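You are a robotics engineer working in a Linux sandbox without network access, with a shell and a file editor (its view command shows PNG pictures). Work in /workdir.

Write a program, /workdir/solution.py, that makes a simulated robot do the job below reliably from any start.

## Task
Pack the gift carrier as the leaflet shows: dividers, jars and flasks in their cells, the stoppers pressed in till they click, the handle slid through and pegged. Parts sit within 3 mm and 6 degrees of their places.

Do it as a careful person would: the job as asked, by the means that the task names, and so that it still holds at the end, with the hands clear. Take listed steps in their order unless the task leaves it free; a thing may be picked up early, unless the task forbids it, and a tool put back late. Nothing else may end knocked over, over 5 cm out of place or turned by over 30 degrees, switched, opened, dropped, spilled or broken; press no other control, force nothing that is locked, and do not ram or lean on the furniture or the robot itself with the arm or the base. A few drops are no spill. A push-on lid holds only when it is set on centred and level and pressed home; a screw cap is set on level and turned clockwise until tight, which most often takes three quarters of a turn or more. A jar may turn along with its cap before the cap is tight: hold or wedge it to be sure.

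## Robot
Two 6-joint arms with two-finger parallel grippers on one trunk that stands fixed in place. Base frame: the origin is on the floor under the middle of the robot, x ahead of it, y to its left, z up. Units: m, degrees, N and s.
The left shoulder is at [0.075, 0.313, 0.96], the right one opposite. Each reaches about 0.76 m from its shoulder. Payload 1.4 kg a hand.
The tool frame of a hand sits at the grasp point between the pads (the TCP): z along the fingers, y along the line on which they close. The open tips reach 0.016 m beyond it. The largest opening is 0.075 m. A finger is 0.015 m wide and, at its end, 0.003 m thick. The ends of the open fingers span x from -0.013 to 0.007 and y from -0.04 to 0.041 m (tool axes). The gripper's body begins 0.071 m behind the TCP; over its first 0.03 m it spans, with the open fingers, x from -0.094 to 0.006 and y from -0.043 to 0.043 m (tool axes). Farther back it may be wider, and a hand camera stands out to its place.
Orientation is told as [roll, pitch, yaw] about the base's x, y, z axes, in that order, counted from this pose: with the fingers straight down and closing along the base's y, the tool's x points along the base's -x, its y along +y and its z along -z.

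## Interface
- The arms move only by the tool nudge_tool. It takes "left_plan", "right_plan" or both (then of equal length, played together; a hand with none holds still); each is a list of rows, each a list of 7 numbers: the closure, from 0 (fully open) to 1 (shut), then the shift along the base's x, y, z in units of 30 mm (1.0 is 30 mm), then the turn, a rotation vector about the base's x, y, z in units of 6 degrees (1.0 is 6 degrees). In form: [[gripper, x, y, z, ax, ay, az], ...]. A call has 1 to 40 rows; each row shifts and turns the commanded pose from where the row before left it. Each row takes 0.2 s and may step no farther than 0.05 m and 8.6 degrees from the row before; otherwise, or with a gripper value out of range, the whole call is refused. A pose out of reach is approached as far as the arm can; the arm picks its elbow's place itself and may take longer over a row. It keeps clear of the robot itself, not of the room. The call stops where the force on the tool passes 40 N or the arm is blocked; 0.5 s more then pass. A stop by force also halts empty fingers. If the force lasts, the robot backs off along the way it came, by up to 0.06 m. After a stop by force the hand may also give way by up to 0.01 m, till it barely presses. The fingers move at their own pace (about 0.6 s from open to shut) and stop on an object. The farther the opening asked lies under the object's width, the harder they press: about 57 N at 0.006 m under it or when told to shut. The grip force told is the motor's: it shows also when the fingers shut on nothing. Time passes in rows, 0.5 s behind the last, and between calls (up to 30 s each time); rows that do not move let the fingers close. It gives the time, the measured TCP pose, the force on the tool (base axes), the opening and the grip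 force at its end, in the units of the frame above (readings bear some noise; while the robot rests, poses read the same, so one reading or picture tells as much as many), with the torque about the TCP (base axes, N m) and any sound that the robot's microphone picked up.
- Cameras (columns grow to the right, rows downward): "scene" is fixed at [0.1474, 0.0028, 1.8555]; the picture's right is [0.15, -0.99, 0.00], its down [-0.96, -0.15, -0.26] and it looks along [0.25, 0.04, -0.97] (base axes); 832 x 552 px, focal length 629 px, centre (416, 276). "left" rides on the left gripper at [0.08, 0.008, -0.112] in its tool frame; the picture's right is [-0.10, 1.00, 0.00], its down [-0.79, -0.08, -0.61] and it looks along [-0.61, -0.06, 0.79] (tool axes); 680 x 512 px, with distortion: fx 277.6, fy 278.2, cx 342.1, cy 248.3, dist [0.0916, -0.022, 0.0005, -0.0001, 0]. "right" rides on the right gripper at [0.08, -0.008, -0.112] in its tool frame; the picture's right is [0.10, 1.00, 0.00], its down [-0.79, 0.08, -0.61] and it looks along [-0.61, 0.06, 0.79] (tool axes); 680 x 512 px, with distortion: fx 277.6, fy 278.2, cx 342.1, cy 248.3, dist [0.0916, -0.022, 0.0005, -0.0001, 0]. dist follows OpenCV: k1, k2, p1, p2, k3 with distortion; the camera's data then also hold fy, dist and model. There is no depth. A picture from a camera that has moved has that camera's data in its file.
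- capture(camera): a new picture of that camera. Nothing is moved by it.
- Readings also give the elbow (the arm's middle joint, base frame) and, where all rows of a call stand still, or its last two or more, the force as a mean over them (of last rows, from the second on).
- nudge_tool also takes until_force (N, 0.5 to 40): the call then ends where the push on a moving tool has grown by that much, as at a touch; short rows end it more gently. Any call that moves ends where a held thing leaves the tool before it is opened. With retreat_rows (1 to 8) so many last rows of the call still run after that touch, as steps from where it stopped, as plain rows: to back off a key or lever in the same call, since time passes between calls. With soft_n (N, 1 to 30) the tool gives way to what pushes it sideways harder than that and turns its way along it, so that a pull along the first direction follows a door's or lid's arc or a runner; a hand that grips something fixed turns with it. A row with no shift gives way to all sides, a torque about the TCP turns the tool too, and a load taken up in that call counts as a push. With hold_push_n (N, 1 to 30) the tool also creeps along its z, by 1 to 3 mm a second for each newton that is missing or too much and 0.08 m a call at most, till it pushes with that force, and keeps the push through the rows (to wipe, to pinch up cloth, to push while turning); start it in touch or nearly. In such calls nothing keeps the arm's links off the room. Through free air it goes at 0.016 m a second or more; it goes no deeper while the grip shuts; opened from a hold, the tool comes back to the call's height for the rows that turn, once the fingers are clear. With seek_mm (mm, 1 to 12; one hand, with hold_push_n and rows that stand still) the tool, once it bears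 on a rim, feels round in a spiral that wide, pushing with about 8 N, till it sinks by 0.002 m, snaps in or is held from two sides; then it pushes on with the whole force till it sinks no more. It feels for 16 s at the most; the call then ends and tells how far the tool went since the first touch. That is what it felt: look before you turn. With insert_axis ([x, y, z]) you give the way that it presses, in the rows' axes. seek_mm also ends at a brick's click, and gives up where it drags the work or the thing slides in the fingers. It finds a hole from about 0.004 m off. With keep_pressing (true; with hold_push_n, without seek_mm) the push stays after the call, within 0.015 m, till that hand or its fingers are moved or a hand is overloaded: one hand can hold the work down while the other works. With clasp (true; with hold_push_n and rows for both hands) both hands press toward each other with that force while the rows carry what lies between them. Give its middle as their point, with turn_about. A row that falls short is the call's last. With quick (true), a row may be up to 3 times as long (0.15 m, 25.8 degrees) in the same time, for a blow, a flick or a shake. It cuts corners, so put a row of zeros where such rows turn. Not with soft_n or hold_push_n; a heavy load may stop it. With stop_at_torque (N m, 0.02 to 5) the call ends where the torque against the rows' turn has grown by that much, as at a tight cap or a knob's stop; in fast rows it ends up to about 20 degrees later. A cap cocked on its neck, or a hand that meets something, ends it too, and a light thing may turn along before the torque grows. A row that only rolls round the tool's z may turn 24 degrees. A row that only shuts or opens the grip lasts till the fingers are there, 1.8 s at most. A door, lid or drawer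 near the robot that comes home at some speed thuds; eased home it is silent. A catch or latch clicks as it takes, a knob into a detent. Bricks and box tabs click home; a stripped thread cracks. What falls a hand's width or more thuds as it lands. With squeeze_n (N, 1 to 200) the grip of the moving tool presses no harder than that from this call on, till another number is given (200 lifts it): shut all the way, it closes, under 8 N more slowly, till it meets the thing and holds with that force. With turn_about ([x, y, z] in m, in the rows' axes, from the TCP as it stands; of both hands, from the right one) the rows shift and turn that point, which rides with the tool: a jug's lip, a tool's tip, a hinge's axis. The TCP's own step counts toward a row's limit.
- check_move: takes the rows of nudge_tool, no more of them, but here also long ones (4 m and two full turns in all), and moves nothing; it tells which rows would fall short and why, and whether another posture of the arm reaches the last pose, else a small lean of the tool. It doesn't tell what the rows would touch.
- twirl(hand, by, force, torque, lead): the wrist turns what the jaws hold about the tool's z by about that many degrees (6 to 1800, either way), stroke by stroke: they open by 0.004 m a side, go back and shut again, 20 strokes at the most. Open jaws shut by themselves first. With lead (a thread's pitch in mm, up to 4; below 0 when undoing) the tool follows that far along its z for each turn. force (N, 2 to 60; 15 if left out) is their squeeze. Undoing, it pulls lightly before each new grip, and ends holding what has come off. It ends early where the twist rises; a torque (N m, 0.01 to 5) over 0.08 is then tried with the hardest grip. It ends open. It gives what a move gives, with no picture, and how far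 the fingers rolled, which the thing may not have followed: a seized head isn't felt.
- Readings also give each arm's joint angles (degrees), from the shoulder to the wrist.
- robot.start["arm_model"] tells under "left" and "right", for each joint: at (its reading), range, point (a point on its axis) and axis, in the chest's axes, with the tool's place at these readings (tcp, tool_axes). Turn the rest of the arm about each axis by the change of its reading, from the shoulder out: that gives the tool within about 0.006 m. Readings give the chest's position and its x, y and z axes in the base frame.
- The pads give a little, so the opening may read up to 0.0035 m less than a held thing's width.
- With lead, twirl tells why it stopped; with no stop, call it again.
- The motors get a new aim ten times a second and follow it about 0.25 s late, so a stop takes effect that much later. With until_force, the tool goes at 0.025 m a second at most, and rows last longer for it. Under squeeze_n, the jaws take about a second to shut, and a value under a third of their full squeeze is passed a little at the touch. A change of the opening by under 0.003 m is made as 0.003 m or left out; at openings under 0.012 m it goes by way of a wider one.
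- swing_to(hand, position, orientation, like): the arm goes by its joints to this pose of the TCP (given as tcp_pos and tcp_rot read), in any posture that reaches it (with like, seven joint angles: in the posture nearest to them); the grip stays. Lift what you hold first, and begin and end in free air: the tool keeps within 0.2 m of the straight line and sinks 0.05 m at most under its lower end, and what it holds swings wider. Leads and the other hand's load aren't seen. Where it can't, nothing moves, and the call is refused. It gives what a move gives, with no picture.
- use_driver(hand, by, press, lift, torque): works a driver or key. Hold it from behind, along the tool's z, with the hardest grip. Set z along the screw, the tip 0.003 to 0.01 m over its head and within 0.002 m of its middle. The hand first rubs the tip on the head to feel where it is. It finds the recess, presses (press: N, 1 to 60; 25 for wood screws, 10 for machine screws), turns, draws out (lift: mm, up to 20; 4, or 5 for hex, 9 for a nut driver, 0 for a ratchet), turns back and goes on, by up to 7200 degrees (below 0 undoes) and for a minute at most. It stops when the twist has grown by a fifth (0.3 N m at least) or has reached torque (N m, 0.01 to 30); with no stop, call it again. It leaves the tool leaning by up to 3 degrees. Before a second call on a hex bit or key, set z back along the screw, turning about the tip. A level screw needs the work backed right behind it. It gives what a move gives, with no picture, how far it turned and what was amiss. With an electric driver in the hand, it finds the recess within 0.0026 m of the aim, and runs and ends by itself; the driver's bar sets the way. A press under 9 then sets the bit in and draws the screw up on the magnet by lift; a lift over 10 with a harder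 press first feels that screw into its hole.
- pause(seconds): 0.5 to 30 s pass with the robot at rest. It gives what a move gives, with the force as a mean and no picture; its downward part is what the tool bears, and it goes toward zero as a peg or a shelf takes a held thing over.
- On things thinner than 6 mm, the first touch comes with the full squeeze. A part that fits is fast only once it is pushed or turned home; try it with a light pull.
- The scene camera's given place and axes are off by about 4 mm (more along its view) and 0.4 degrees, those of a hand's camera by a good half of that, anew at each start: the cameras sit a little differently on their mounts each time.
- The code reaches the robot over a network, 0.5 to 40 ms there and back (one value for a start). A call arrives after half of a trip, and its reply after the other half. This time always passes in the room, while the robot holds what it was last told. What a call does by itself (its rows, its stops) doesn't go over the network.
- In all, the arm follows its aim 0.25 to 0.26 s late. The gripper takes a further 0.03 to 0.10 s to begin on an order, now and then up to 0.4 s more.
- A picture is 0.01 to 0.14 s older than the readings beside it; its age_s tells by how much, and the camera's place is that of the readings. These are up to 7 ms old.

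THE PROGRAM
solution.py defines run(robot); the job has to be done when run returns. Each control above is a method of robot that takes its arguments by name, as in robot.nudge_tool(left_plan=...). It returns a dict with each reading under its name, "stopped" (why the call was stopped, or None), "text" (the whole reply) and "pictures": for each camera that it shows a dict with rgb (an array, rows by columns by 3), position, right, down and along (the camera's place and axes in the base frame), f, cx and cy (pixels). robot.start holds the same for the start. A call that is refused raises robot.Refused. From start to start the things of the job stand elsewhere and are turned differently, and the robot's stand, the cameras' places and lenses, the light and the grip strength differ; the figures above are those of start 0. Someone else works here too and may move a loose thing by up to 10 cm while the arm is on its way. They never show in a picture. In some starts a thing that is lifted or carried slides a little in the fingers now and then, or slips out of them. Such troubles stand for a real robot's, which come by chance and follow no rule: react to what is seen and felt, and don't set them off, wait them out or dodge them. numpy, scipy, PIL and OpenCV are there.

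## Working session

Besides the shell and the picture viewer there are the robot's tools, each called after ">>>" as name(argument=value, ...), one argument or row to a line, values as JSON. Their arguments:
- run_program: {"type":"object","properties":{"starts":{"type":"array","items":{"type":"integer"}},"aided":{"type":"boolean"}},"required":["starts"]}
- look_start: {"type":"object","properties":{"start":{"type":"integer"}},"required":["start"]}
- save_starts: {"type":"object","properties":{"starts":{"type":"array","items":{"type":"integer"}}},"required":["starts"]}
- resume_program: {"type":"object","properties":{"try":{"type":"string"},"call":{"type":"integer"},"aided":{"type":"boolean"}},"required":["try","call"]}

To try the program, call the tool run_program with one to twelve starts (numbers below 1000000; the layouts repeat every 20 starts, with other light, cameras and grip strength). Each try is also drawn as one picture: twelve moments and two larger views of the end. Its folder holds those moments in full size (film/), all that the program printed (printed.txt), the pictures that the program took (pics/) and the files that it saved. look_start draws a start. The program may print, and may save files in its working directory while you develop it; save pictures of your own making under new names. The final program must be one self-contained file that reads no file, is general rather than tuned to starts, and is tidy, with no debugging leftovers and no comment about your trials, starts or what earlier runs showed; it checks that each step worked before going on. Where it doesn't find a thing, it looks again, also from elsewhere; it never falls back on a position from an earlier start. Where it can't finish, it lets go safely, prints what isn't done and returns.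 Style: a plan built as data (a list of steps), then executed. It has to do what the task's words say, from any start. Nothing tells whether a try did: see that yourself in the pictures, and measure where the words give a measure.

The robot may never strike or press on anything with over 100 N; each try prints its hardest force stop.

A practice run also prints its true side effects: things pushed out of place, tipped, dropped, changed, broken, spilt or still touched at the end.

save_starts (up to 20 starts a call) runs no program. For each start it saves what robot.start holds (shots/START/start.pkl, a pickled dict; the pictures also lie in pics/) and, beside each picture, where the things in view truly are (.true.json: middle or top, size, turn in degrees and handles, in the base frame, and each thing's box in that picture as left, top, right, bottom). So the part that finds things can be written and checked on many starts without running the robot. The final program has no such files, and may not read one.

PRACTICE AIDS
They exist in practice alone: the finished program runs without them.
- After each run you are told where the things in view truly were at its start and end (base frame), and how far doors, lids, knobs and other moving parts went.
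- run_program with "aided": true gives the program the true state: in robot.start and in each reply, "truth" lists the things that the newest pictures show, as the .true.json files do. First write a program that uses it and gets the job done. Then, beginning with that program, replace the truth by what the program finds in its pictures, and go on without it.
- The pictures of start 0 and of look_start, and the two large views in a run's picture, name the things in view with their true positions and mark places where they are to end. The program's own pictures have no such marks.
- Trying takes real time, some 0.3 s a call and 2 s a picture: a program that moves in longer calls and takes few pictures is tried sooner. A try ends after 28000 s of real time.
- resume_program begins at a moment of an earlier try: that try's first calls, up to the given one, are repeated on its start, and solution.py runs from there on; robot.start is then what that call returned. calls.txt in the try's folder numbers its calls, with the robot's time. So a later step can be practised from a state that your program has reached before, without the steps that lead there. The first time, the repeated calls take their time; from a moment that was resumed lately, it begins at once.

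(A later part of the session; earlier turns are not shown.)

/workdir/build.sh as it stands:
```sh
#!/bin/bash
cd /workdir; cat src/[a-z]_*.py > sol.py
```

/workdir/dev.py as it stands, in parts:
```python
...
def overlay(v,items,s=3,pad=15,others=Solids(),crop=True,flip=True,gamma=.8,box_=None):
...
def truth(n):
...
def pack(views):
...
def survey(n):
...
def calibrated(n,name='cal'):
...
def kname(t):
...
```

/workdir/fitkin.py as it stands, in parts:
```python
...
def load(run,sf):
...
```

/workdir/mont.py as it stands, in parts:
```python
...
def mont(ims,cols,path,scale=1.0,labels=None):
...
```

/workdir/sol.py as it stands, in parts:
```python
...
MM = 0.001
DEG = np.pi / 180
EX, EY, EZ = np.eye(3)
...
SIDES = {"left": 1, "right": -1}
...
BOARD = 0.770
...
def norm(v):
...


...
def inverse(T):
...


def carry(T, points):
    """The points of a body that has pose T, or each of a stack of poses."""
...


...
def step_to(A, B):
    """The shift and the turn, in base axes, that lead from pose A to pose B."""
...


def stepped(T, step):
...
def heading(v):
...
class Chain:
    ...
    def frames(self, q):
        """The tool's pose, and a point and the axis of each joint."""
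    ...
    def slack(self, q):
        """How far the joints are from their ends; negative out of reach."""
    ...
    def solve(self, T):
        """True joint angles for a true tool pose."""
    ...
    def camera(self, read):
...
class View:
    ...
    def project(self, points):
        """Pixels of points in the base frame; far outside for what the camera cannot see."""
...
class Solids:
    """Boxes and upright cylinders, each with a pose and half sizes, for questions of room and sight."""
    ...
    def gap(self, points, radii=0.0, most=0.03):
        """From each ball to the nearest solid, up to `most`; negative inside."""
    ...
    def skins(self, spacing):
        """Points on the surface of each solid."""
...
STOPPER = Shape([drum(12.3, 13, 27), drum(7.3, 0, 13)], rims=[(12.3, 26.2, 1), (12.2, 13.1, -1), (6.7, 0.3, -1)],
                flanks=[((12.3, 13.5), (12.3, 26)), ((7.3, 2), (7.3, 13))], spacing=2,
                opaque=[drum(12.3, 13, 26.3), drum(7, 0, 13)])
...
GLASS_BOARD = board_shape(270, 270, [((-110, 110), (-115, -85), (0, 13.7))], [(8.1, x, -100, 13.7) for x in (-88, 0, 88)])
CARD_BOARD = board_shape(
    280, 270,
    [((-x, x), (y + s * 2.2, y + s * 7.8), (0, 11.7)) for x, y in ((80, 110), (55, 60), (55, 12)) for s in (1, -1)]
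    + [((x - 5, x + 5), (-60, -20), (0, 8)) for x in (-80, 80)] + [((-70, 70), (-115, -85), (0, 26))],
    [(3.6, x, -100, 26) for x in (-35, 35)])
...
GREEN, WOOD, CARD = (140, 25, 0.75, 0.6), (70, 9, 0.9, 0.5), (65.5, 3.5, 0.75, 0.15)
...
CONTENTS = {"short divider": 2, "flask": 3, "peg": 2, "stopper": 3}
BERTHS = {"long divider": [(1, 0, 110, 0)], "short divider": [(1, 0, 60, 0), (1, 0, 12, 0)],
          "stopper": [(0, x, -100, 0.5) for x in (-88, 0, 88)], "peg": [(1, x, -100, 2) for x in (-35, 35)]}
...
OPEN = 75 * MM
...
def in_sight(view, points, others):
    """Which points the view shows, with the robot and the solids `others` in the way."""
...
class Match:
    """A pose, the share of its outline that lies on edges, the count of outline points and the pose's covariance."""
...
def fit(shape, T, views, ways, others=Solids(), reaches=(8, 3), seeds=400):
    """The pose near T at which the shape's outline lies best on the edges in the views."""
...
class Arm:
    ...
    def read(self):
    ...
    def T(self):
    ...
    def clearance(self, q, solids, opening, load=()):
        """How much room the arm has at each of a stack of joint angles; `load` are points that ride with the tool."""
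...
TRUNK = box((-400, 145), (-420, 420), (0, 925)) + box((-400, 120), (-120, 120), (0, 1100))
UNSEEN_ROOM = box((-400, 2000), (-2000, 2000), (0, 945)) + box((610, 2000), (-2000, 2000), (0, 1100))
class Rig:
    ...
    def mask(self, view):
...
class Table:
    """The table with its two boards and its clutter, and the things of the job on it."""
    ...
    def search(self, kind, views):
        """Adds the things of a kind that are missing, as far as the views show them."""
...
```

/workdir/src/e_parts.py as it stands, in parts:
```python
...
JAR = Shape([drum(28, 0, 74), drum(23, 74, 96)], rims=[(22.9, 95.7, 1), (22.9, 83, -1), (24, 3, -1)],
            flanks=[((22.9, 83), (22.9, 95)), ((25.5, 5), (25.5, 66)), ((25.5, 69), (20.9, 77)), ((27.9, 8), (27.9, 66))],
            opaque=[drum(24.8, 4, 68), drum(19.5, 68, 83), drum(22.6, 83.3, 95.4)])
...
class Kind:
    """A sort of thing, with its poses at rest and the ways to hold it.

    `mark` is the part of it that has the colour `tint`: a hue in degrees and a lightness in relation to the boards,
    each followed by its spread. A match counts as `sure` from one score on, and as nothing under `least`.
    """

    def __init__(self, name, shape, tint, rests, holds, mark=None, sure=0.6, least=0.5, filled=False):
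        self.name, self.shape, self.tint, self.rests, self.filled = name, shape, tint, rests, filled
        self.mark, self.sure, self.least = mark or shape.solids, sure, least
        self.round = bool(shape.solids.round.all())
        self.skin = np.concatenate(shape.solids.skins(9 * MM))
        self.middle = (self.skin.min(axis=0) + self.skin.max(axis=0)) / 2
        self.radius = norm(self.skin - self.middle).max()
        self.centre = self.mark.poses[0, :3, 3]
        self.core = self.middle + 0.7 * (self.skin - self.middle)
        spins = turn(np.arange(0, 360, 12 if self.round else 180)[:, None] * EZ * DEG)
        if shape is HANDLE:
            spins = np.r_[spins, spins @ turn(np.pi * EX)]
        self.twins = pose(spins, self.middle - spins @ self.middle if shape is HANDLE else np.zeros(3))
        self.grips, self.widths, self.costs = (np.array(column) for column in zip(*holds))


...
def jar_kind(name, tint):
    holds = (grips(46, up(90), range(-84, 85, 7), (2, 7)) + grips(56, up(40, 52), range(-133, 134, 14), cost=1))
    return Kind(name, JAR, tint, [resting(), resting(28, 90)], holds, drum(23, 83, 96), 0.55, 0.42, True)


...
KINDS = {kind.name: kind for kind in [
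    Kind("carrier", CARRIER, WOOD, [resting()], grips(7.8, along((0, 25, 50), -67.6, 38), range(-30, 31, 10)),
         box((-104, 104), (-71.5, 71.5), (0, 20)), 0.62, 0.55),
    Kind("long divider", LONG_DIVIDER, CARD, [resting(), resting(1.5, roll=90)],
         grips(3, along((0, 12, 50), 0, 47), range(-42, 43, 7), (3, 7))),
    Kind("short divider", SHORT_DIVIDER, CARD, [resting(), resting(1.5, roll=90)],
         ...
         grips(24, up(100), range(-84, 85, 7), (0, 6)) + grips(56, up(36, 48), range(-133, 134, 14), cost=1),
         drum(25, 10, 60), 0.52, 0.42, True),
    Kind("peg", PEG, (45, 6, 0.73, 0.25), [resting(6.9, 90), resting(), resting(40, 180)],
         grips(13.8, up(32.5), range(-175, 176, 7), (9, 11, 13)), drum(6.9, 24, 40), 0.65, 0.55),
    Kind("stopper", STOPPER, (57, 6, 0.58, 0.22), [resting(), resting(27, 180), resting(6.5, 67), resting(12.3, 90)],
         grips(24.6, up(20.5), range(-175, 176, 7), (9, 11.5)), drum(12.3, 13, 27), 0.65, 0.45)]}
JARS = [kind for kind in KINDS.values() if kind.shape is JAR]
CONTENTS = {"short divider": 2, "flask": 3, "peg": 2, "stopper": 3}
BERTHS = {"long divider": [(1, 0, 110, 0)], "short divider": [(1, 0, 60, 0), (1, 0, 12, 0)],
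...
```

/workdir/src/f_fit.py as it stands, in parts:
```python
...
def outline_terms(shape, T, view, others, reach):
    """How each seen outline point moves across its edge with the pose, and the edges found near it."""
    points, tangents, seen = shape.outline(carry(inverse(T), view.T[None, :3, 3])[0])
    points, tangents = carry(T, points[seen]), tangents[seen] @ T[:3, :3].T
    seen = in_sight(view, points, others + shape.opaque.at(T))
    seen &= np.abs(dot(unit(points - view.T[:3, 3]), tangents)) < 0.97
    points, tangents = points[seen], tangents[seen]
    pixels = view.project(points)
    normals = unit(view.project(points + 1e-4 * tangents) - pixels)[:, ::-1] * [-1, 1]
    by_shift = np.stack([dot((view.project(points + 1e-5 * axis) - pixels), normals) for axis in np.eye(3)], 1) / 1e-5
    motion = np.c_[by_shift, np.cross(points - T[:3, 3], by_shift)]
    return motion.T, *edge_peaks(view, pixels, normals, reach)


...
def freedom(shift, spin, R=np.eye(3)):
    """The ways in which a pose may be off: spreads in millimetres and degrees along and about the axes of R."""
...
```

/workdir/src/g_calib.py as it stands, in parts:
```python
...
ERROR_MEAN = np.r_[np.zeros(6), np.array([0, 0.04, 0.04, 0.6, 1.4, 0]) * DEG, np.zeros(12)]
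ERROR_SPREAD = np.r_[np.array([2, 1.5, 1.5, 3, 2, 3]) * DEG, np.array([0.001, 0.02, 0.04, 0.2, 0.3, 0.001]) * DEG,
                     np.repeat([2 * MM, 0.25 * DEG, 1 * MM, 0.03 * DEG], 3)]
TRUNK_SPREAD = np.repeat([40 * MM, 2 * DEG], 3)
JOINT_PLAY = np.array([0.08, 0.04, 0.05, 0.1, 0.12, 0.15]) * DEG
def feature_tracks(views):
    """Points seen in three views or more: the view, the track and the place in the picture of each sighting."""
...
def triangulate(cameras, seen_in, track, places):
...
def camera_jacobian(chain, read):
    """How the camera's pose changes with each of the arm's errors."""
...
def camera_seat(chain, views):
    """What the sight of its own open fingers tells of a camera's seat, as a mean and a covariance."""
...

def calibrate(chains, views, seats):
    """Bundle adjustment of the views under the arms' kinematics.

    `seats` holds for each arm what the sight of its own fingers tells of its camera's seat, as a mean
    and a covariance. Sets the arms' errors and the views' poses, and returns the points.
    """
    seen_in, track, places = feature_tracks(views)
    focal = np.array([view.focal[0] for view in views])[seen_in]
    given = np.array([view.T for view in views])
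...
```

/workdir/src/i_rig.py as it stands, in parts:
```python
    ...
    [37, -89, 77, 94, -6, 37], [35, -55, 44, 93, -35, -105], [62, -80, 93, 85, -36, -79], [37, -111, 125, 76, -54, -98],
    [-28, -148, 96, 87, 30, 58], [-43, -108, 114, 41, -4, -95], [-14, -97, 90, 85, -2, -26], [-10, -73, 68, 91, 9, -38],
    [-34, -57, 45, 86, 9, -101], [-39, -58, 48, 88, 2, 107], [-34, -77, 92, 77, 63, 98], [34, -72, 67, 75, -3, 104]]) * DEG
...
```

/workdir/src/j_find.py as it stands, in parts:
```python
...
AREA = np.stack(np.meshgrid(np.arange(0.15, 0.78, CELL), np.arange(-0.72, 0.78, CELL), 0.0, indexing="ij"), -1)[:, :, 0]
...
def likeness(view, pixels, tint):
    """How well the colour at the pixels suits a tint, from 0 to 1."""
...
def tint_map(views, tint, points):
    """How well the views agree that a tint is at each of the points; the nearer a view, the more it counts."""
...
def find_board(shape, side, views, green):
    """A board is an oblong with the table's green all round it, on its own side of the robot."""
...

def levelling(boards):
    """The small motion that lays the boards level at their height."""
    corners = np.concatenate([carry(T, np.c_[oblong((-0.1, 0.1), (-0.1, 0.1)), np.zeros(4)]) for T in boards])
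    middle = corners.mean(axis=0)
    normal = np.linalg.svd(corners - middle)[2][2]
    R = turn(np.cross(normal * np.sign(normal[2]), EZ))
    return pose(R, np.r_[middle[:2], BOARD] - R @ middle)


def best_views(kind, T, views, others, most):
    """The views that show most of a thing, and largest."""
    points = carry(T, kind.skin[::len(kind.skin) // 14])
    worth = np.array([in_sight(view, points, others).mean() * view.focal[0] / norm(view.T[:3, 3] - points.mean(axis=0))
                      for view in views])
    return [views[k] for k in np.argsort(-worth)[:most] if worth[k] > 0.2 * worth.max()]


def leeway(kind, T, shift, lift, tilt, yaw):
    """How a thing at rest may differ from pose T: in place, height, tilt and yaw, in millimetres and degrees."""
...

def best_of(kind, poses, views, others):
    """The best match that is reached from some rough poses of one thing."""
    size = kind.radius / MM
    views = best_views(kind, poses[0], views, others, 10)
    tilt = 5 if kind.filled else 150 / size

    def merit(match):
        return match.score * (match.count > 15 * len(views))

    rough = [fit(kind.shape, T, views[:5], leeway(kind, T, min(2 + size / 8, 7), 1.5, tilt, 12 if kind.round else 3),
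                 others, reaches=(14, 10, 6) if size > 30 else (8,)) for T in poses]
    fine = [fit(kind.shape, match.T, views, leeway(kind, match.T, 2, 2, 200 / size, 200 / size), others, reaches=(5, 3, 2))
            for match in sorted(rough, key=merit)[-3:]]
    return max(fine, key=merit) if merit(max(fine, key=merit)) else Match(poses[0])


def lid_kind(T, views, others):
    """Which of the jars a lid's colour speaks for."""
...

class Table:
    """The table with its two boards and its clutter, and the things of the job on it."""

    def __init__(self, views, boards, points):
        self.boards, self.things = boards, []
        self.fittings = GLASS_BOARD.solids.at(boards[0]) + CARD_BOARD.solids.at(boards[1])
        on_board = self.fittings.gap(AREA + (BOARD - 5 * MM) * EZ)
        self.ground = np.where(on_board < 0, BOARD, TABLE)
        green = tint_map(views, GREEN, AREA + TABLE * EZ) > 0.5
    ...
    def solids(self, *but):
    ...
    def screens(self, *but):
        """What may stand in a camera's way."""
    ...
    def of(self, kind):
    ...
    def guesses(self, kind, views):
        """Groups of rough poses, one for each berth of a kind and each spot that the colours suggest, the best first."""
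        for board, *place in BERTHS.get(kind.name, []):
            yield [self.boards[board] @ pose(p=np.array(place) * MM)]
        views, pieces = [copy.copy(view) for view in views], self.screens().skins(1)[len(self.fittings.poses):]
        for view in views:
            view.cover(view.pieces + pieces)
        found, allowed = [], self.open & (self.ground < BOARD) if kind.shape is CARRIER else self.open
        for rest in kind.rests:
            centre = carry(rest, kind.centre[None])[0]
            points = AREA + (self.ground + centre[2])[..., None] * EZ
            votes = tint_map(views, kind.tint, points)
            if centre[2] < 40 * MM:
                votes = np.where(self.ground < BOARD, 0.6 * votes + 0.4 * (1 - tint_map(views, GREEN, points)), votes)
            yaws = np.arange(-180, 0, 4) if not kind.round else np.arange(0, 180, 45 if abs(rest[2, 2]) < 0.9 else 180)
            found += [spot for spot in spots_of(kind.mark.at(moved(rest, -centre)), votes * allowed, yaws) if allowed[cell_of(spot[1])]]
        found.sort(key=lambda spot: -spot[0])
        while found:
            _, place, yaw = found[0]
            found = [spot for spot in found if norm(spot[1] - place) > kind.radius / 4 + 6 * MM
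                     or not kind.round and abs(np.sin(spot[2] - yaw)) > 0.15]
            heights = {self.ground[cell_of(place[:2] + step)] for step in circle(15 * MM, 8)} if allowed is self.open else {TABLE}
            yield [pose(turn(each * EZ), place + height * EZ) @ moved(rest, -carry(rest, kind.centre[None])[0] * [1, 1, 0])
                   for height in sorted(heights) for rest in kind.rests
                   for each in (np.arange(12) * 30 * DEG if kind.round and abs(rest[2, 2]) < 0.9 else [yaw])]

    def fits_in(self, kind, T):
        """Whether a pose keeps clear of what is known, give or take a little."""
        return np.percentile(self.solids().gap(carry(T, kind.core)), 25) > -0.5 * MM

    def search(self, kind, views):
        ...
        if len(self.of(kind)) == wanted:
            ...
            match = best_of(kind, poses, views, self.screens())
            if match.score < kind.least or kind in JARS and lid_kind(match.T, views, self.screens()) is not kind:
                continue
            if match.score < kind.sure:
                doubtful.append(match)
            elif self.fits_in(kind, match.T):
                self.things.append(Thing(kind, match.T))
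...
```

View /workdir/v/m.png

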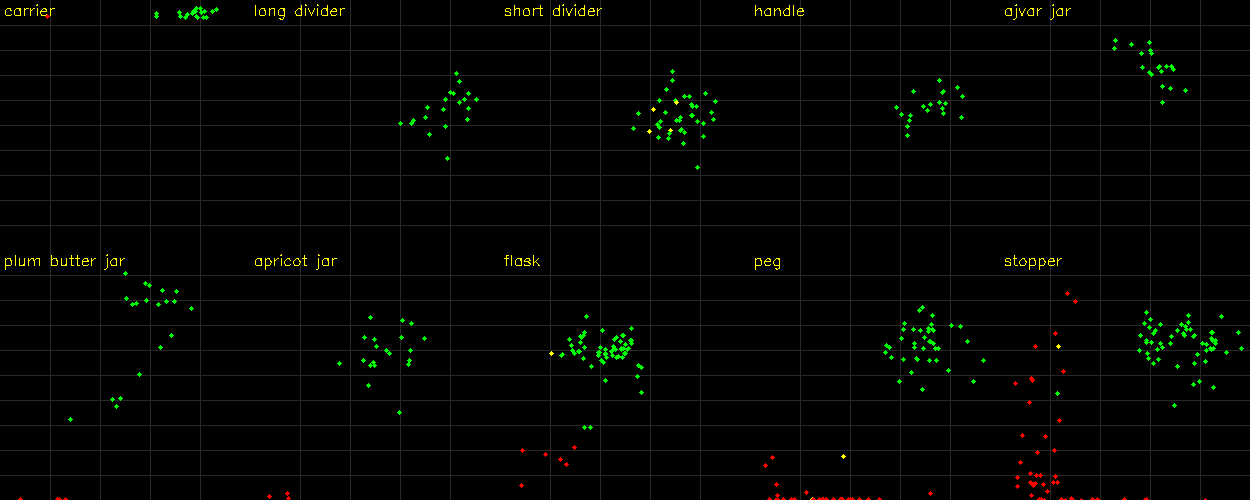

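```bash
cd /workdir && python - <<'EOF'
s=open('src/j_find.py').read()
a=s.index('def best_of('); b=s.index('class Table:')
s=s[:a]+'''def has_tint(kind, T, views, others):
    """Whether the views show a kind's colour where its mark would be."""
    points = carry(T, kind.patch)
    weights, values = [], []
    for view in views:
        values.append(likeness(view, view.project(points[in_sight(view, points, others)]), kind.tint))
        weights.append(np.full(len(values[-1]), view.focal[0] / norm(view.T[:3, 3] - T[:3, 3])))
    return np.concatenate(weights) @ (np.concatenate(values) - 0.24) > 0


def best_of(kind, poses, views, others):
    """The best match that is reached from some rough poses of one thing."""
    size, shape = kind.radius / MM, kind.shape
    views = best_views(kind, poses[0], views, others, 10)

    def merit(match):
        return match.score * (match.count > 15 * len(views))

    ways = min(2 + size / 8, 7), 1.5, 5 if kind.filled else 150 / size, 12 if kind.round else 3
    rough = [fit(shape, T, views[:5], leeway(kind, T, *ways), others, (14, 10, 6) if size > 30 else (8,)) for T in poses]
    best = max((fit(shape, match.T, views, leeway(kind, match.T, 2, 2, 200 / size, 200 / size), others, (5, 3, 2))
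                for match in sorted(rough, key=merit)[-3:]), key=merit) if views else Match(poses[0])
    if not merit(best) or not has_tint(kind, best.T, views, others):
        return Match(best.T)
    for _ in range(3 * (best.score < kind.sure + 0.05)):
        best = max(best, fit(shape, best.T, views, leeway(kind, best.T, 3, 3, 8, 8), others, (12, 6, 3, 2), 1500), key=merit)
    return best


'''+s[b:]
s=s.replace('''            if match.score < kind.least or kind in JARS and lid_kind(match.T, views, self.screens()) is not kind:
                continue
            if match.score < kind.sure:
                doubtful.append(match)
''','''            if match.score < kind.sure:
                doubtful += [match] * bool(match.score > kind.sure - 0.1)
''')
open('src/j_find.py','w').write(s)
s=open('src/e_parts.py').read()
s=s.replace("A match counts as `sure` from one score on, and as nothing under `least`.","A match of its outline is beyond doubt from the score `sure` on.")
s=s.replace("sure=0.6, least=0.5, filled","sure=0.58, filled").replace("self.mark, self.sure, self.least = mark or shape.solids, sure, least","self.mark, self.sure = mark or shape.solids, sure\n        self.patch = Solids(self.mark.poses, 0.7 * self.mark.halves, self.mark.round).skins(6 * MM)[0]")
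s=s.replace("0.55, 0.42, True","0.48, True").replace(", 0.62, 0.55)",")").replace("0.52, 0.42, True","0.48, True").replace(", 0.65, 0.55)",")").replace(", 0.65, 0.45)",", 0.55)")
s=s.replace("JARS = [kind for kind in KINDS.values() if kind.shape is JAR]\n","")
open('src/e_parts.py','w').write(s)
EOF
./build.sh
export OMP_NUM_THREADS=1; (python t21.py 0 1 2 3 4 5 6 7 8 9 > a.txt 2>&1 &  python t21.py 10 11 12 13 14 15 16 17 18 19 > b.txt 2>&1; wait); cat a.txt b.txt
cat > t22.py <<'EOF'
from dev import *
ims=[];lab=[]
for n,name in ((3,'flask'),(10,'stopper'),(7,'short divider')):
    rig,V,X=calibrated(n,'lev'); tb=pickle.load(open(f'data/tab{n}.pkl','rb'))
    for t in tb.things:
        if t.kind.name==name and (t.T[2,2]<.99 or 'short' in name):
            for v in best_views(KINDS[name],t.T,V,tb.screens(t),3)[:2 if 'short' in name else 3]: ims.append(overlay(v,[(t.kind.shape,t.T)],pad=15,box_=240)); lab.append('%d %s'%(n,name))
mont(ims,5,'v/m.png',labels=lab)
EOF
python t22.py
```

```text
0 18s carr 0.73/0 (5) | shor!! 0.67/0 0.66/3 (2)
1 13s 
2 13s 
3 16s flas 0.52/1 0.54/0 0.52/0 (5)
4 16s carr 0.75/0 (3)
5 15s 
6 13s 
7 13s shor!! 0.69/4 0.65/4 (2)
8 26s flas 0.50/1 0.47/1 0.47/0 (16)
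9 17s 
10 19s stop!! 0.64/0 0.48/1 0.47/9 0.54/30 0.46/30 0.48/30 (16)
11 14s 
12 13s 
13 13s 
14 14s 
15 17s carr 0.78/0 (3)
16 13s 
17 16s 
18 28s carr 0.44/21 0.46/14 0.75/0 (12)
19 14s shor!! 0.73/0 0.70/3 (2)
```

View /workdir/v/m.png

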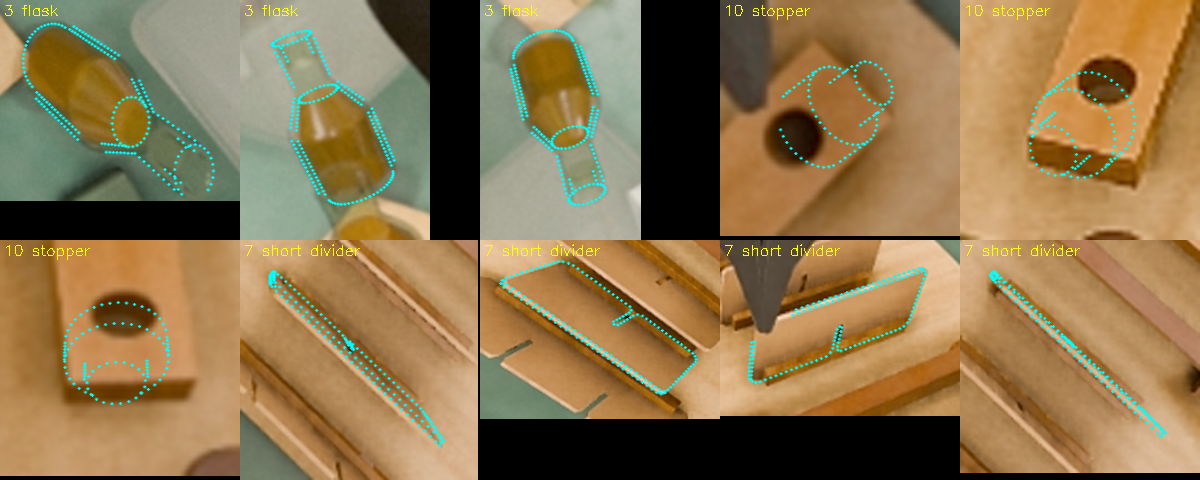

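```bash
cd /workdir && python - <<'EOF'
s=open('src/j_find.py').read()
s=s.replace('''        return np.percentile(self.solids().gap(carry(T, kind.core)), 25) > -0.5 * MM
''','''        gaps = self.solids().gap(carry(T, kind.core)), self.fittings.gap(carry(T, kind.patch))
        return min(np.percentile(gap, 25) for gap in gaps) > -0.5 * MM
''')
open('src/j_find.py','w').write(s)
EOF
./build.sh; export OMP_NUM_THREADS=1; python t21.py 10
cat > t22.py <<'EOF'
from dev import *
ims=[];lab=[]
for n,name in ((10,'stopper'),):
    rig,V,X=calibrated(n,'lev'); tb=pickle.load(open(f'data/tab{n}.pkl','rb'))
    for k,t,T,s in X['ref']:
        if k=='stopper':
            print(t,s,T[:3,2:].T)
            for v in best_views(KINDS[name],T,V,tb.screens(*tb.of(KINDS[name])),6): ims.append(overlay(v,[(STOPPER,T)],pad=15,box_=180)); lab.append('%d %s'%(V.index(v),name))
mont(ims,6,'v/m.png',labels=lab)
EOF
python t22.py
```

```text
10 19s stop!! 0.64/0 0.48/1 0.47/9 0.49/30 0.46/30 (16)
{'name': 'flask stopper', 'centre': [0.256, 0.219, 0.784], 'size': [0.025, 0.025, 0.027], 'yaw': -61.0, 'tilt': 1, 'foot_top_z': [0.77, 0.797], 'box': [450, 318, 468, 340]} 0.5898937622612183 [[-0.01  0.    1.  ]
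 [ 0.26  0.21  0.77]]
{'name': 'flask stopper', 'centre': [0.225, 0.304, 0.771], 'size': [0.025, 0.025, 0.027], 'yaw': -59.0, 'tilt': 66, 'foot_top_z': [0.751, 0.792], 'box': [456, 375, 480, 395]} 0.47245582917853113 [[-0.89  0.12  0.44]
 [ 0.24  0.29  0.77]]
{'name': 'flask stopper', 'centre': [0.264, 0.465, 0.773], 'size': [0.025, 0.025, 0.027], 'yaw': 37.0, 'tilt': 0, 'foot_top_z': [0.76, 0.787], 'box': [391, 465, 414, 492]} 0.6432367274021008 [[ 0.01 -0.01  1.  ]
 [ 0.27  0.45  0.76]]
```

View /workdir/v/m.png

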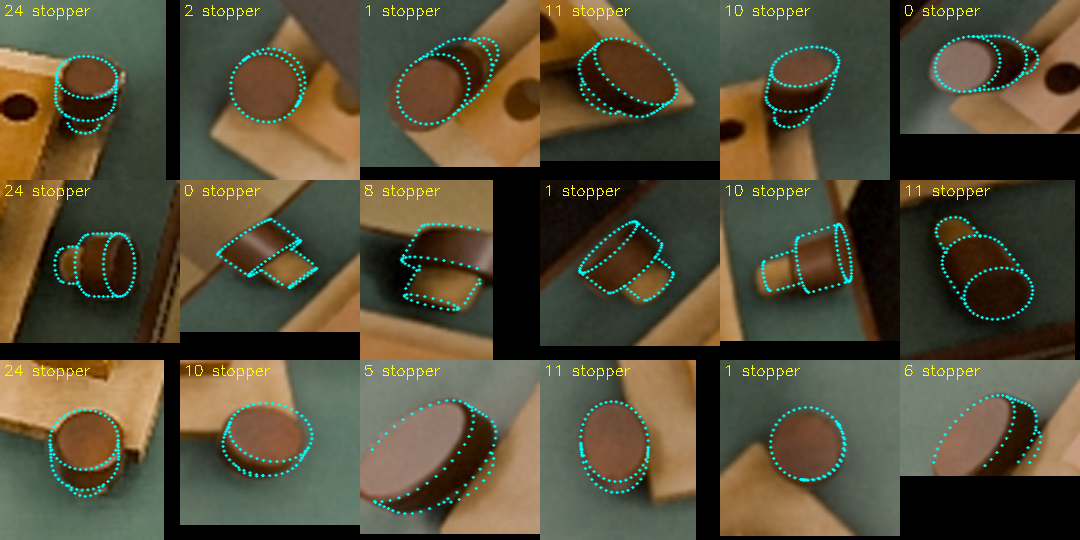

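```bash
cd /workdir && python - <<'EOF'
s=open('src/g_calib.py').read()
a=s.index('def calibrate(')
s=s[:a]+'''class Calibration:
    """Bundle adjustment of views under the arms' kinematics, from features and from the edges of known bodies.

    The unknowns are the poses of the views and the bodies, and last the errors of both arms.
    """

    def __init__(self, chains, views, seats):
        self.chains, self.views, self.given = chains, views, [view.T for view in views]
        self.seen_in, self.track, self.places = feature_tracks(views)
        self.mean = np.tile(ERROR_MEAN, 2)
        prior = np.diag(np.tile(ERROR_SPREAD, 2) ** 2) + np.kron(np.ones((2, 2)), np.diag(np.r_[np.zeros(18), TRUNK_SPREAD ** 2]))
        for k, side in enumerate(chains):
            seat = slice(24 * k + 12, 24 * k + 18)
            self.mean[seat], prior[seat, seat] = seats[side]
        self.information = np.linalg.inv(prior)
        self.points = self.sure = None

    def feature_terms(self, n, scale):
        """The normal equations of the features, and the function that moves their points along with a change."""
        seen_in, track, m = self.seen_in, self.track, len(self.track)
        cameras, focal = np.array([view.T for view in self.views])[seen_in], np.array([view.focal[0] for view in self.views])[seen_in]
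        offset = self.points[track] - cameras[:, :3, 3]
        local = np.einsum("nji,nj->ni", cameras[:, :3, :3], offset)
        depth = np.maximum(local[:, 2:], 0.05)
        miss = (local[:, :2] / depth - self.places) * focal[:, None]
        trust = (local[:, 2] > 0.05) / np.sqrt(1 + (norm(miss) / scale) ** 2) / max(0.4, scale / 4)
        lens = np.concatenate([np.eye(2) + np.zeros((m, 1, 1)), -(local[:, :2] / depth)[..., None]], 2)
        by_point = (lens * (focal * trust / depth[:, 0])[:, None, None]) @ np.swapaxes(cameras[:, :3, :3], 1, 2)
        by_camera = np.concatenate([-by_point, np.cross(by_point, offset[:, None])], 2)
        Jp = sparse.bsr_matrix((by_point, track, np.arange(m + 1)), shape=(2 * m, self.points.size)).tocsr()
        Jc = sparse.bsr_matrix((by_camera, seen_in, np.arange(m + 1)), shape=(2 * m, n)).tocsr()
        residual = (miss * trust[:, None]).ravel()
        blocks = (Jp.T @ Jp + sparse.identity(self.points.size)).tobsr((3, 3))
        blocks.data = np.linalg.inv(blocks.data)
        mixed = Jc.T @ Jp
        self.sure = (np.bincount(track, norm(miss) < 1) >= 3) & (np.trace(blocks.data, axis1=1, axis2=2) < (4 * MM) ** 2)
        return ((Jc.T @ Jc - mixed @ blocks @ mixed.T).toarray(), Jc.T @ residual - mixed @ (blocks @ (Jp.T @ residual)),
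                lambda change: self.points - (blocks @ (Jp.T @ residual + mixed.T @ change)).reshape(-1, 3))

    def view_terms(self, n):
        """For each view: how its distance from the expected pose changes, that distance, and its weight."""
        for i, view in enumerate(self.views):
            J = np.eye(6, n, 6 * i)
            spread, expected = np.diag(np.repeat([5 * MM, 0.4 * DEG], 3) ** 2), self.given[i]
            if view.name in self.chains:
                chain, read, first = self.chains[view.name], view.hands[view.name][0], n - 48 + 24 * list(SIDES).index(view.name)
                J[:, first:first + 24] = -camera_jacobian(chain, read)
                play = J[:, first:first + 6] * JOINT_PLAY
                spread, expected = play @ play.T + np.diag(np.repeat([0.15 * MM, 0.03 * DEG], 3) ** 2), chain.camera(read)
            yield J, step_to(expected, view.T), np.linalg.inv(spread)

    def body_terms(self, n, bodies, blur):
        """The same for each body in each view, and for its standing level at its height."""
        for k, (shape, T, height) in enumerate(bodies):
            own = np.eye(6, n, 6 * (len(self.views) + k))
            yield own[2:5], np.r_[T[2, 3] - height, np.cross(EZ, T[:3, 2])[:2]], np.diag(np.array([0.2 * MM, 0.05 * DEG, 0.05 * DEG]) ** -2)
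            for i, view in enumerate(self.views):
                motion, where, strength = outline_terms(shape, T, view, Solids(), int(2 * blur + 1))
                weights = strength * np.exp(-0.5 * (where / blur) ** 2)
                pull = np.sum(weights ** 2 * where, axis=0) / (np.sum(weights ** 2, axis=0) + 1e-12)
                lever = np.eye(6)
                lever[:3, 3:] = np.cross(np.eye(3), T[:3, 3] - view.T[:3, 3]).T
                yield motion.T @ (own - lever @ np.eye(6, n, 6 * i)), -pull, np.diag(weights.max(axis=0, initial=0) / blur ** 2)

    def adjust(self, scales, bodies=()):
        """One round for each scale of error, in pixels. Bodies are lists of a shape, its pose and its height."""
        n = 6 * (len(self.views) + len(bodies)) + 48
        for round_, scale in enumerate(scales):
            if round_ in (0, 3, 6, 10):
                self.points = triangulate(np.array([view.T for view in self.views]), self.seen_in, self.track, self.places)
            H, g, moved_points = self.feature_terms(n, scale / 3 if bodies else scale)
            errors = np.concatenate([chain.errors for chain in self.chains.values()])
            for J, miss, weight in [*self.view_terms(n), *self.body_terms(n, bodies, scale),
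                                    (np.eye(48, n, n - 48), errors - self.mean, self.information)]:
                H, g = H + J.T @ weight @ J, g + J.T @ weight @ miss
            change = -np.linalg.solve(H, g)
            self.points, steps = moved_points(change), change[:-48].reshape(-1, 6)
            for view, step in zip(self.views, steps):
                view.T = stepped(view.T, step)
            for body, step in zip(bodies, steps[len(self.views):]):
                body[1] = stepped(body[1], step)
            for chain, own in zip(self.chains.values(), (errors + change[-48:]).reshape(2, 24)):
                chain.errors = own


'''
open('src/g_calib.py','w').write(s)
s=open('src/j_find.py').read()
a=s.index('def levelling('); b=s.index('def best_views(')
s=s[:a]+s[b:]
open('src/j_find.py','w').write(s)
s=open('src/f_fit.py').read()
s=s.replace('''    points, tangents = points[seen], tangents[seen]
    pixels''','''    points, tangents = points[seen], tangents[seen]
    if not len(points):
        return np.zeros((6, 0)), np.zeros((5, 0)), np.zeros((5, 0))
    pixels''')
open('src/f_fit.py','w').write(s)
EOF
./build.sh
cat > t14.py <<'EOF'
from dev import *
import sys
for n in map(int,sys.argv[1:]):
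    rig,V=survey(n); t=time.time(); chains={h:a.chain for h,a in rig.arms.items()}
    seats={h:camera_seat(chains[h],[v for v in V if v.name==h]) for h in SIDES}
    for h in SIDES: chains[h].errors=ERROR_MEAN.copy(); chains[h].errors[12:18]=seats[h][0]
    for v in V[:-1]: v.T=chains[v.name].camera(v.hands[v.name][0]); rig.mask(v)
    C=Calibration(chains,V,seats); C.adjust([30, 30, 20, 10, 10, 5, 5, 3, 2, 2, 1, 1, 0.7, 0.7, 0.5]); T0=[v.T for v in V]; t1=time.time()
    g=tint_map(V,GREEN,AREA+BOARD*EZ); M=[find_board(s,k,V,g) for s,k in ((GLASS_BOARD,1),(CARD_BOARD,-1))]
    bodies=[[s,m.T,BOARD] for s,m in zip((GLASS_BOARD,CARD_BOARD),M)]; t2=time.time()
    C.adjust([4,4,3,3,2,2,1.5,1.5,1,1,1,1],bodies)
    print(n,'t %.1f %.1f %.1f'%(t1-t,t2-t1,time.time()-t2),'boards',['%.2f>%.2f'%(m.score,fit(b[0],b[1],V,freedom(.01,.001),reaches=(2,)).score) for m,b in zip(M,bodies)])
    G=bodies[0][1]@inverse(M[0].T)
    print('   moved',np.array([norm(step_to(G@a,v.T)[:3])*1000 for a,v in zip(T0,V)]).round(1))
    r=np.array([step_to(chains[v.name].camera(v.hands[v.name][0]),v.T)*U for v in V[:-1]])
    print('   resid',norm(r[:,:3]).round(1),norm(r[:,3:]).max().round(2))
    pickle.dump((rig,pack(V),dict(pts=C.points[C.sure],boards=[b[1] for b in bodies])),open(f'data/cal{n}.pkl','wb'))
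EOF
export OMP_NUM_THREADS=1; (python t14.py 10 8 0 > a.txt 2>&1 &  python t14.py 3 17 18 > b.txt 2>&1; wait); cat a.txt b.txt
```

```text
10 t 4.9 1.5 2.0 boards ['0.57>0.69', '0.60>0.63']
   moved [1.7 2.5 2.2 2.  2.7 2.6 1.8 1.5 0.7 1.5 1.1 2.  2.5 2.5 2.9 4.1 2.5 2.8 2.2 1.3 2.1 2.5 3.3 3.4 5.6]
   resid [0.6 0.6 0.9 1.9 0.7 0.5 0.7 1.3 0.8 0.3 1.3 0.2 1.  0.3 0.5 0.3 1.1 0.3 0.4 0.7 1.3 0.8 0.3 0.2] 0.72
8 t 4.2 1.3 2.2 boards ['0.63>0.70', '0.59>0.62']
   moved [2.2 1.  1.6 2.  2.3 1.8 1.8 2.4 1.9 1.3 1.4 1.  4.6 3.6 2.5 2.9 1.6 2.2 2.1 1.6 2.3 1.9 4.  3.4 3.8]
   resid [0.8 0.3 0.3 0.4 1.1 0.3 0.5 1.3 0.9 0.5 0.5 0.4 1.4 0.2 0.7 0.4 0.9 0.3 0.6 0.2 1.  0.8 0.2 0.2] 0.43
0 t 4.8 1.5 2.3 boards ['0.67>0.73', '0.56>0.61']
   moved [1.1 1.  0.9 0.7 0.5 0.5 0.7 0.7 1.6 1.6 1.  0.5 2.5 1.5 1.2 2.2 1.4 1.2 1.2 1.3 2.6 1.4 1.3 1.5 6.5]
   resid [0.9 0.2 0.4 0.6 0.9 0.2 0.3 0.6 0.8 0.6 0.7 0.3 1.2 0.1 0.6 1.2 0.7 0.4 0.5 0.3 1.1 0.6 0.4 0.2] 0.62
3 t 5.0 1.4 2.0 boards ['0.64>0.71', '0.59>0.64']
   moved [1.5 1.5 1.1 1.9 1.8 1.7 1.3 1.4 0.8 0.8 1.3 1.5 1.7 1.8 2.  1.7 1.5 1.5 1.3 1.2 1.7 1.9 2.2 1.9 3.8]
   resid [0.4 0.3 0.5 0.5 1.  0.3 0.6 0.9 1.1 0.8 0.7 0.3 0.7 0.2 0.6 0.8 1.2 0.6 0.6 0.4 0.7 0.9 0.6 0.2] 0.51
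17 t 4.6 1.4 2.2 boards ['0.62>0.73', '0.58>0.63']
   moved [1.6 2.8 3.2 3.1 2.3 1.9 1.4 1.3 1.6 0.9 1.9 2.3 3.2 2.2 1.6 2.1 2.1 2.1 2.3 2.3 3.1 1.9 2.5 2.3 2.3]
   resid [0.5 0.6 0.9 4.4 0.5 0.5 0.8 0.7 1.1 1.3 0.6 0.9 1.6 0.1 0.5 0.2 1.1 0.3 0.5 0.3 0.9 0.8 0.5 0.3] 2.38
18 t 4.9 1.4 2.1 boards ['0.69>0.75', '0.58>0.63']
   moved [0.9 1.2 0.3 2.5 0.6 0.8 0.7 1.3 1.6 1.2 1.4 0.9 3.  2.3 2.4 0.8 0.7 0.5 0.6 0.9 2.2 1.8 1.2 0.9 2. ]
   resid [0.7 0.7 0.1 0.3 0.8 0.5 0.6 0.3 0.5 0.9 1.1 0.4 1.1 0.5 0.1 3.3 1.1 0.4 0.6 0.8 0.9 0.8 1.  0.5] 2.07
```

```bash
cd /workdir && export OMP_NUM_THREADS=1; (python t14.py 1 2 4 5 6 7 9 > a.txt 2>&1 &  python t14.py 11 12 13 14 15 16 19 > b.txt 2>&1; wait); grep boards a.txt b.txt | cut -d' ' -f1,6- | tr '\n' ' '
cat > t21.py <<'EOF'
from dev import *
import sys, sol
ob=sol.best_of; LOG=[]
def bo(*a):
    m=ob(*a); LOG.append(m); return m
sol.best_of=bo
for n in map(int,sys.argv[1:]):
    rig,V,X=calibrated(n,'cal'); B=X['boards']; t0=time.time(); tr=truth(n)
    tb=Table(V,B,X['pts']); out=[]
    for name,kind in KINDS.items():
        LOG.clear(); tb.search(kind,V); want=CONTENTS.get(name,1)
        if len(tb.of(kind))<want or len(LOG)>want+len(BERTHS.get(name,[]))+2: out.append(name[:4]+('!! ' if len(tb.of(kind))<want else ' ')+' '.join('%.2f'%m.score for m in LOG if m.score>.42)+' (%d)'%len(LOG))
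    P=np.array([t.middle for t in tb.things]); Q=np.array([min((u['centre'] for u in tr if kname(u)==t.kind.name),key=lambda c:norm(c-t.middle)) for t in tb.things])
    ok=norm(P-Q)<.04; R=Rotation.align_vectors((Q[ok]-Q[ok].mean(0))*[1,1,0],(P[ok]-P[ok].mean(0))*[1,1,0])[0].as_matrix(); E=((P-P[ok].mean(0)*[1,1,0])@R.T+Q[ok].mean(0)*[1,1,0]-Q)*1000
    print(n,'%.0fs'%(time.time()-t0),'mean z %.1f sd'%E[:,2].mean(),E.std(0).round(1),[(t.kind.name,e.round(1).tolist()) for t,e in zip(tb.things,E) if norm(e)>2],' | '.join(out),flush=True)
    rig.table=tb; pickle.dump(rig,open(f'data/tab{n}.pkl','wb'))
EOF
(python t21.py 0 1 2 3 4 5 6 7 8 9 > a.txt 2>&1 &  python t21.py 10 11 12 13 14 15 16 17 18 19 > b.txt 2>&1; wait); echo; cat a.txt b.txt
python - <<'EOF'
from dev import *
rig=pickle.load(open('data/tab0.pkl','rb')); a=rig.arms['left']; c=a.chain; c.errors[:]=0
for q in ([-28,-148,96,87,30,58],[-25,-122,100,88,20,70],[-15,-120,100,90,25,60],[-25,-118,102,92,10,60],[-20,-115,95,95,20,75]):
    q=np.array(q)*DEG; T,P,_=c.frames(q); C=T@c.mount; hit=C[:3,3]+C[:3,2]*(C[2,3]-.77)/-C[2,2]
    print(T[:3,3],'r',norm(P[4,:2]-c.base[:2]).round(3),'hit',hit,'clr',a.clearance(q,TRUNK+UNSEEN_ROOM,OPEN),c.slack(q)/DEG)
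EOF
```

```text
a.txt:1 boards ['0.65>0.73', '0.62>0.64'] a.txt:2 boards ['0.74>0.79', '0.66>0.70'] a.txt:4 boards ['0.66>0.75', '0.61>0.67'] a.txt:5 boards ['0.71>0.75', '0.62>0.65'] a.txt:6 boards ['0.64>0.74', '0.61>0.64'] a.txt:7 boards ['0.71>0.75', '0.55>0.67'] a.txt:9 boards ['0.68>0.75', '0.63>0.68'] b.txt:11 boards ['0.58>0.63', '0.59>0.65'] b.txt:12 boards ['0.64>0.69', '0.57>0.63'] b.txt:13 boards ['0.69>0.75', '0.54>0.59'] b.txt:14 boards ['0.71>0.74', '0.63>0.68'] b.txt:15 boards ['0.73>0.77', '0.65>0.68'] b.txt:16 boards ['0.66>0.73', '0.61>0.67'] b.txt:19 boards ['0.70>0.76', '0.62>0.68'] 
0 23s mean z 0.0 sd [0.3 0.7 0.3] [] carr 0.54 0.77 (10)
1 14s mean z 0.2 sd [0.3 0.6 0.5] [] 
2 14s mean z 0.2 sd [0.3 0.8 0.3] [] 
3 16s mean z 0.1 sd [0.3 0.4 0.5] [] 
4 17s mean z 0.4 sd [0.4 1.1 0.4] [] 
5 14s mean z 0.4 sd [0.3 0.7 0.3] [] 
6 14s mean z 0.3 sd [0.3 0.6 0.7] [] 
7 15s mean z 0.2 sd [0.4 1.1 0.6] [] 
8 16s mean z 0.2 sd [0.3 0.3 0.6] [] 
9 16s mean z 0.2 sd [0.3 0.7 0.5] [] 
10 15s mean z 0.3 sd [0.3 0.6 0.4] [] 
11 15s mean z 0.4 sd [0.2 0.5 0.5] [] 
12 15s mean z 0.4 sd [0.4 0.8 0.5] [] 
13 14s mean z 0.3 sd [0.2 0.6 0.3] [] 
14 28s mean z 0.1 sd [0.5 0.8 0.2] [] carr!! 0.46 (12)
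15 18s mean z 0.0 sd [0.4 0.4 0.3] [] 
16 14s mean z 0.3 sd [0.2 0.8 0.4] [] 
17 19s mean z -0.0 sd [0.4 0.6 0.7] [] carr 0.75 (4)
18 22s mean z 0.3 sd [0.3 0.6 0.5] [] carr 0.46 0.78 (8)
19 13s mean z 0.1 sd [0.4 0.7 0.3] [] 
[0.2  0.35 1.17] r 0.012 hit [ 1.17 -0.27  0.77] clr 0.03 14.755633443810726
[0.27 0.31 1.07] r 0.144 hit [0.4  0.12 0.77] clr 0.03 13.755633443810726
[0.26 0.36 1.07] r 0.15 hit [0.44 0.23 0.77] clr 0.03 11.755633443810723
[0.24 0.29 1.03] r 0.156 hit [0.33 0.09 0.77] clr 0.03 9.755633443810721
[0.27 0.33 1.07] r 0.165 hit [0.35 0.19 0.77] clr 0.03 6.755633443810716
```

```bash
cd /workdir && export OMP_NUM_THREADS=1; python - <<'EOF'
s=open('src/j_find.py').read()
s=s.replace("0.6 * votes + 0.4 * (1 - tint_map(views, GREEN, points)), votes)","0.5 * votes + 0.5 * (1 - tint_map(views, GREEN, points)) ** 4, votes)")
open('src/j_find.py','w').write(s)
s=open('src/i_rig.py').read()
s=s.replace("[-28, -148, 96, 87, 30, 58]","[-25, -118, 102, 92, 10, 60]")
open('src/i_rig.py','w').write(s)
EOF
./build.sh; cat > t23.py <<'EOF'
from dev import *
import sys, sol
ims=[];lab=[]
osp=sol.spots_of; VOT=[]
def sp(m,v,y): VOT.append(v); return osp(m,v,y)
sol.spots_of=sp
for n in (0,14,17,18,4,9):
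    rig,V,X=calibrated(n,'cal'); tb=Table(V,X['boards'],X['pts']); kind=KINDS['carrier']; VOT.clear()
    t=[t for t in truth(n) if 'gift' in t['name']][0]
    print(n,t['centre'],t['yaw'],[((g[0][:2,3]*1000).round().tolist(),round(heading(g[0][:3,0])/DEG)) for g in itertools.islice(tb.guesses(kind,V),4)])
    im=np.dstack([np.uint8(np.clip(VOT[0],0,1)*255)]*3)[30:190,170:370]; ims.append(cv2.resize(im[::-1,::-1],None,fx=2,fy=2))
mont(ims,3,'v/m.png')
EOF
python t23.py
```

```text
0 [0.505, 0.102, 0.846] -93.0 [([498.0, 102.0], -92), ([522.0, 63.0], -4), ([525.0, 156.0], -180), ([519.0, 63.0], -172)]
14 [0.523, -0.01, 0.846] -90.0 [([510.0, -3.0], -88), ([537.0, 33.0], -4), ([534.0, -39.0], -176), ([534.0, 42.0], -172)]
17 [0.469, 0.138, 0.846] -95.0 [([459.0, 141.0], -96), ([477.0, 99.0], -4), ([483.0, 177.0], -8), ([483.0, 183.0], -176)]
18 [0.434, 0.046, 0.846] -88.0 [([429.0, 48.0], -88), ([444.0, -6.0], -4), ([444.0, 87.0], -176), ([447.0, 87.0], -8)]
4 [0.443, 0.048, 0.846] -118.0 [([441.0, 51.0], -116), ([438.0, 9.0], -28), ([435.0, 45.0], -104), ([441.0, 9.0], -16)]
9 [0.445, 0.043, 0.846] -89.0 [([447.0, 42.0], -88), ([462.0, 0.0], -4), ([438.0, 39.0], -100), ([465.0, 3.0], -172)]
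```

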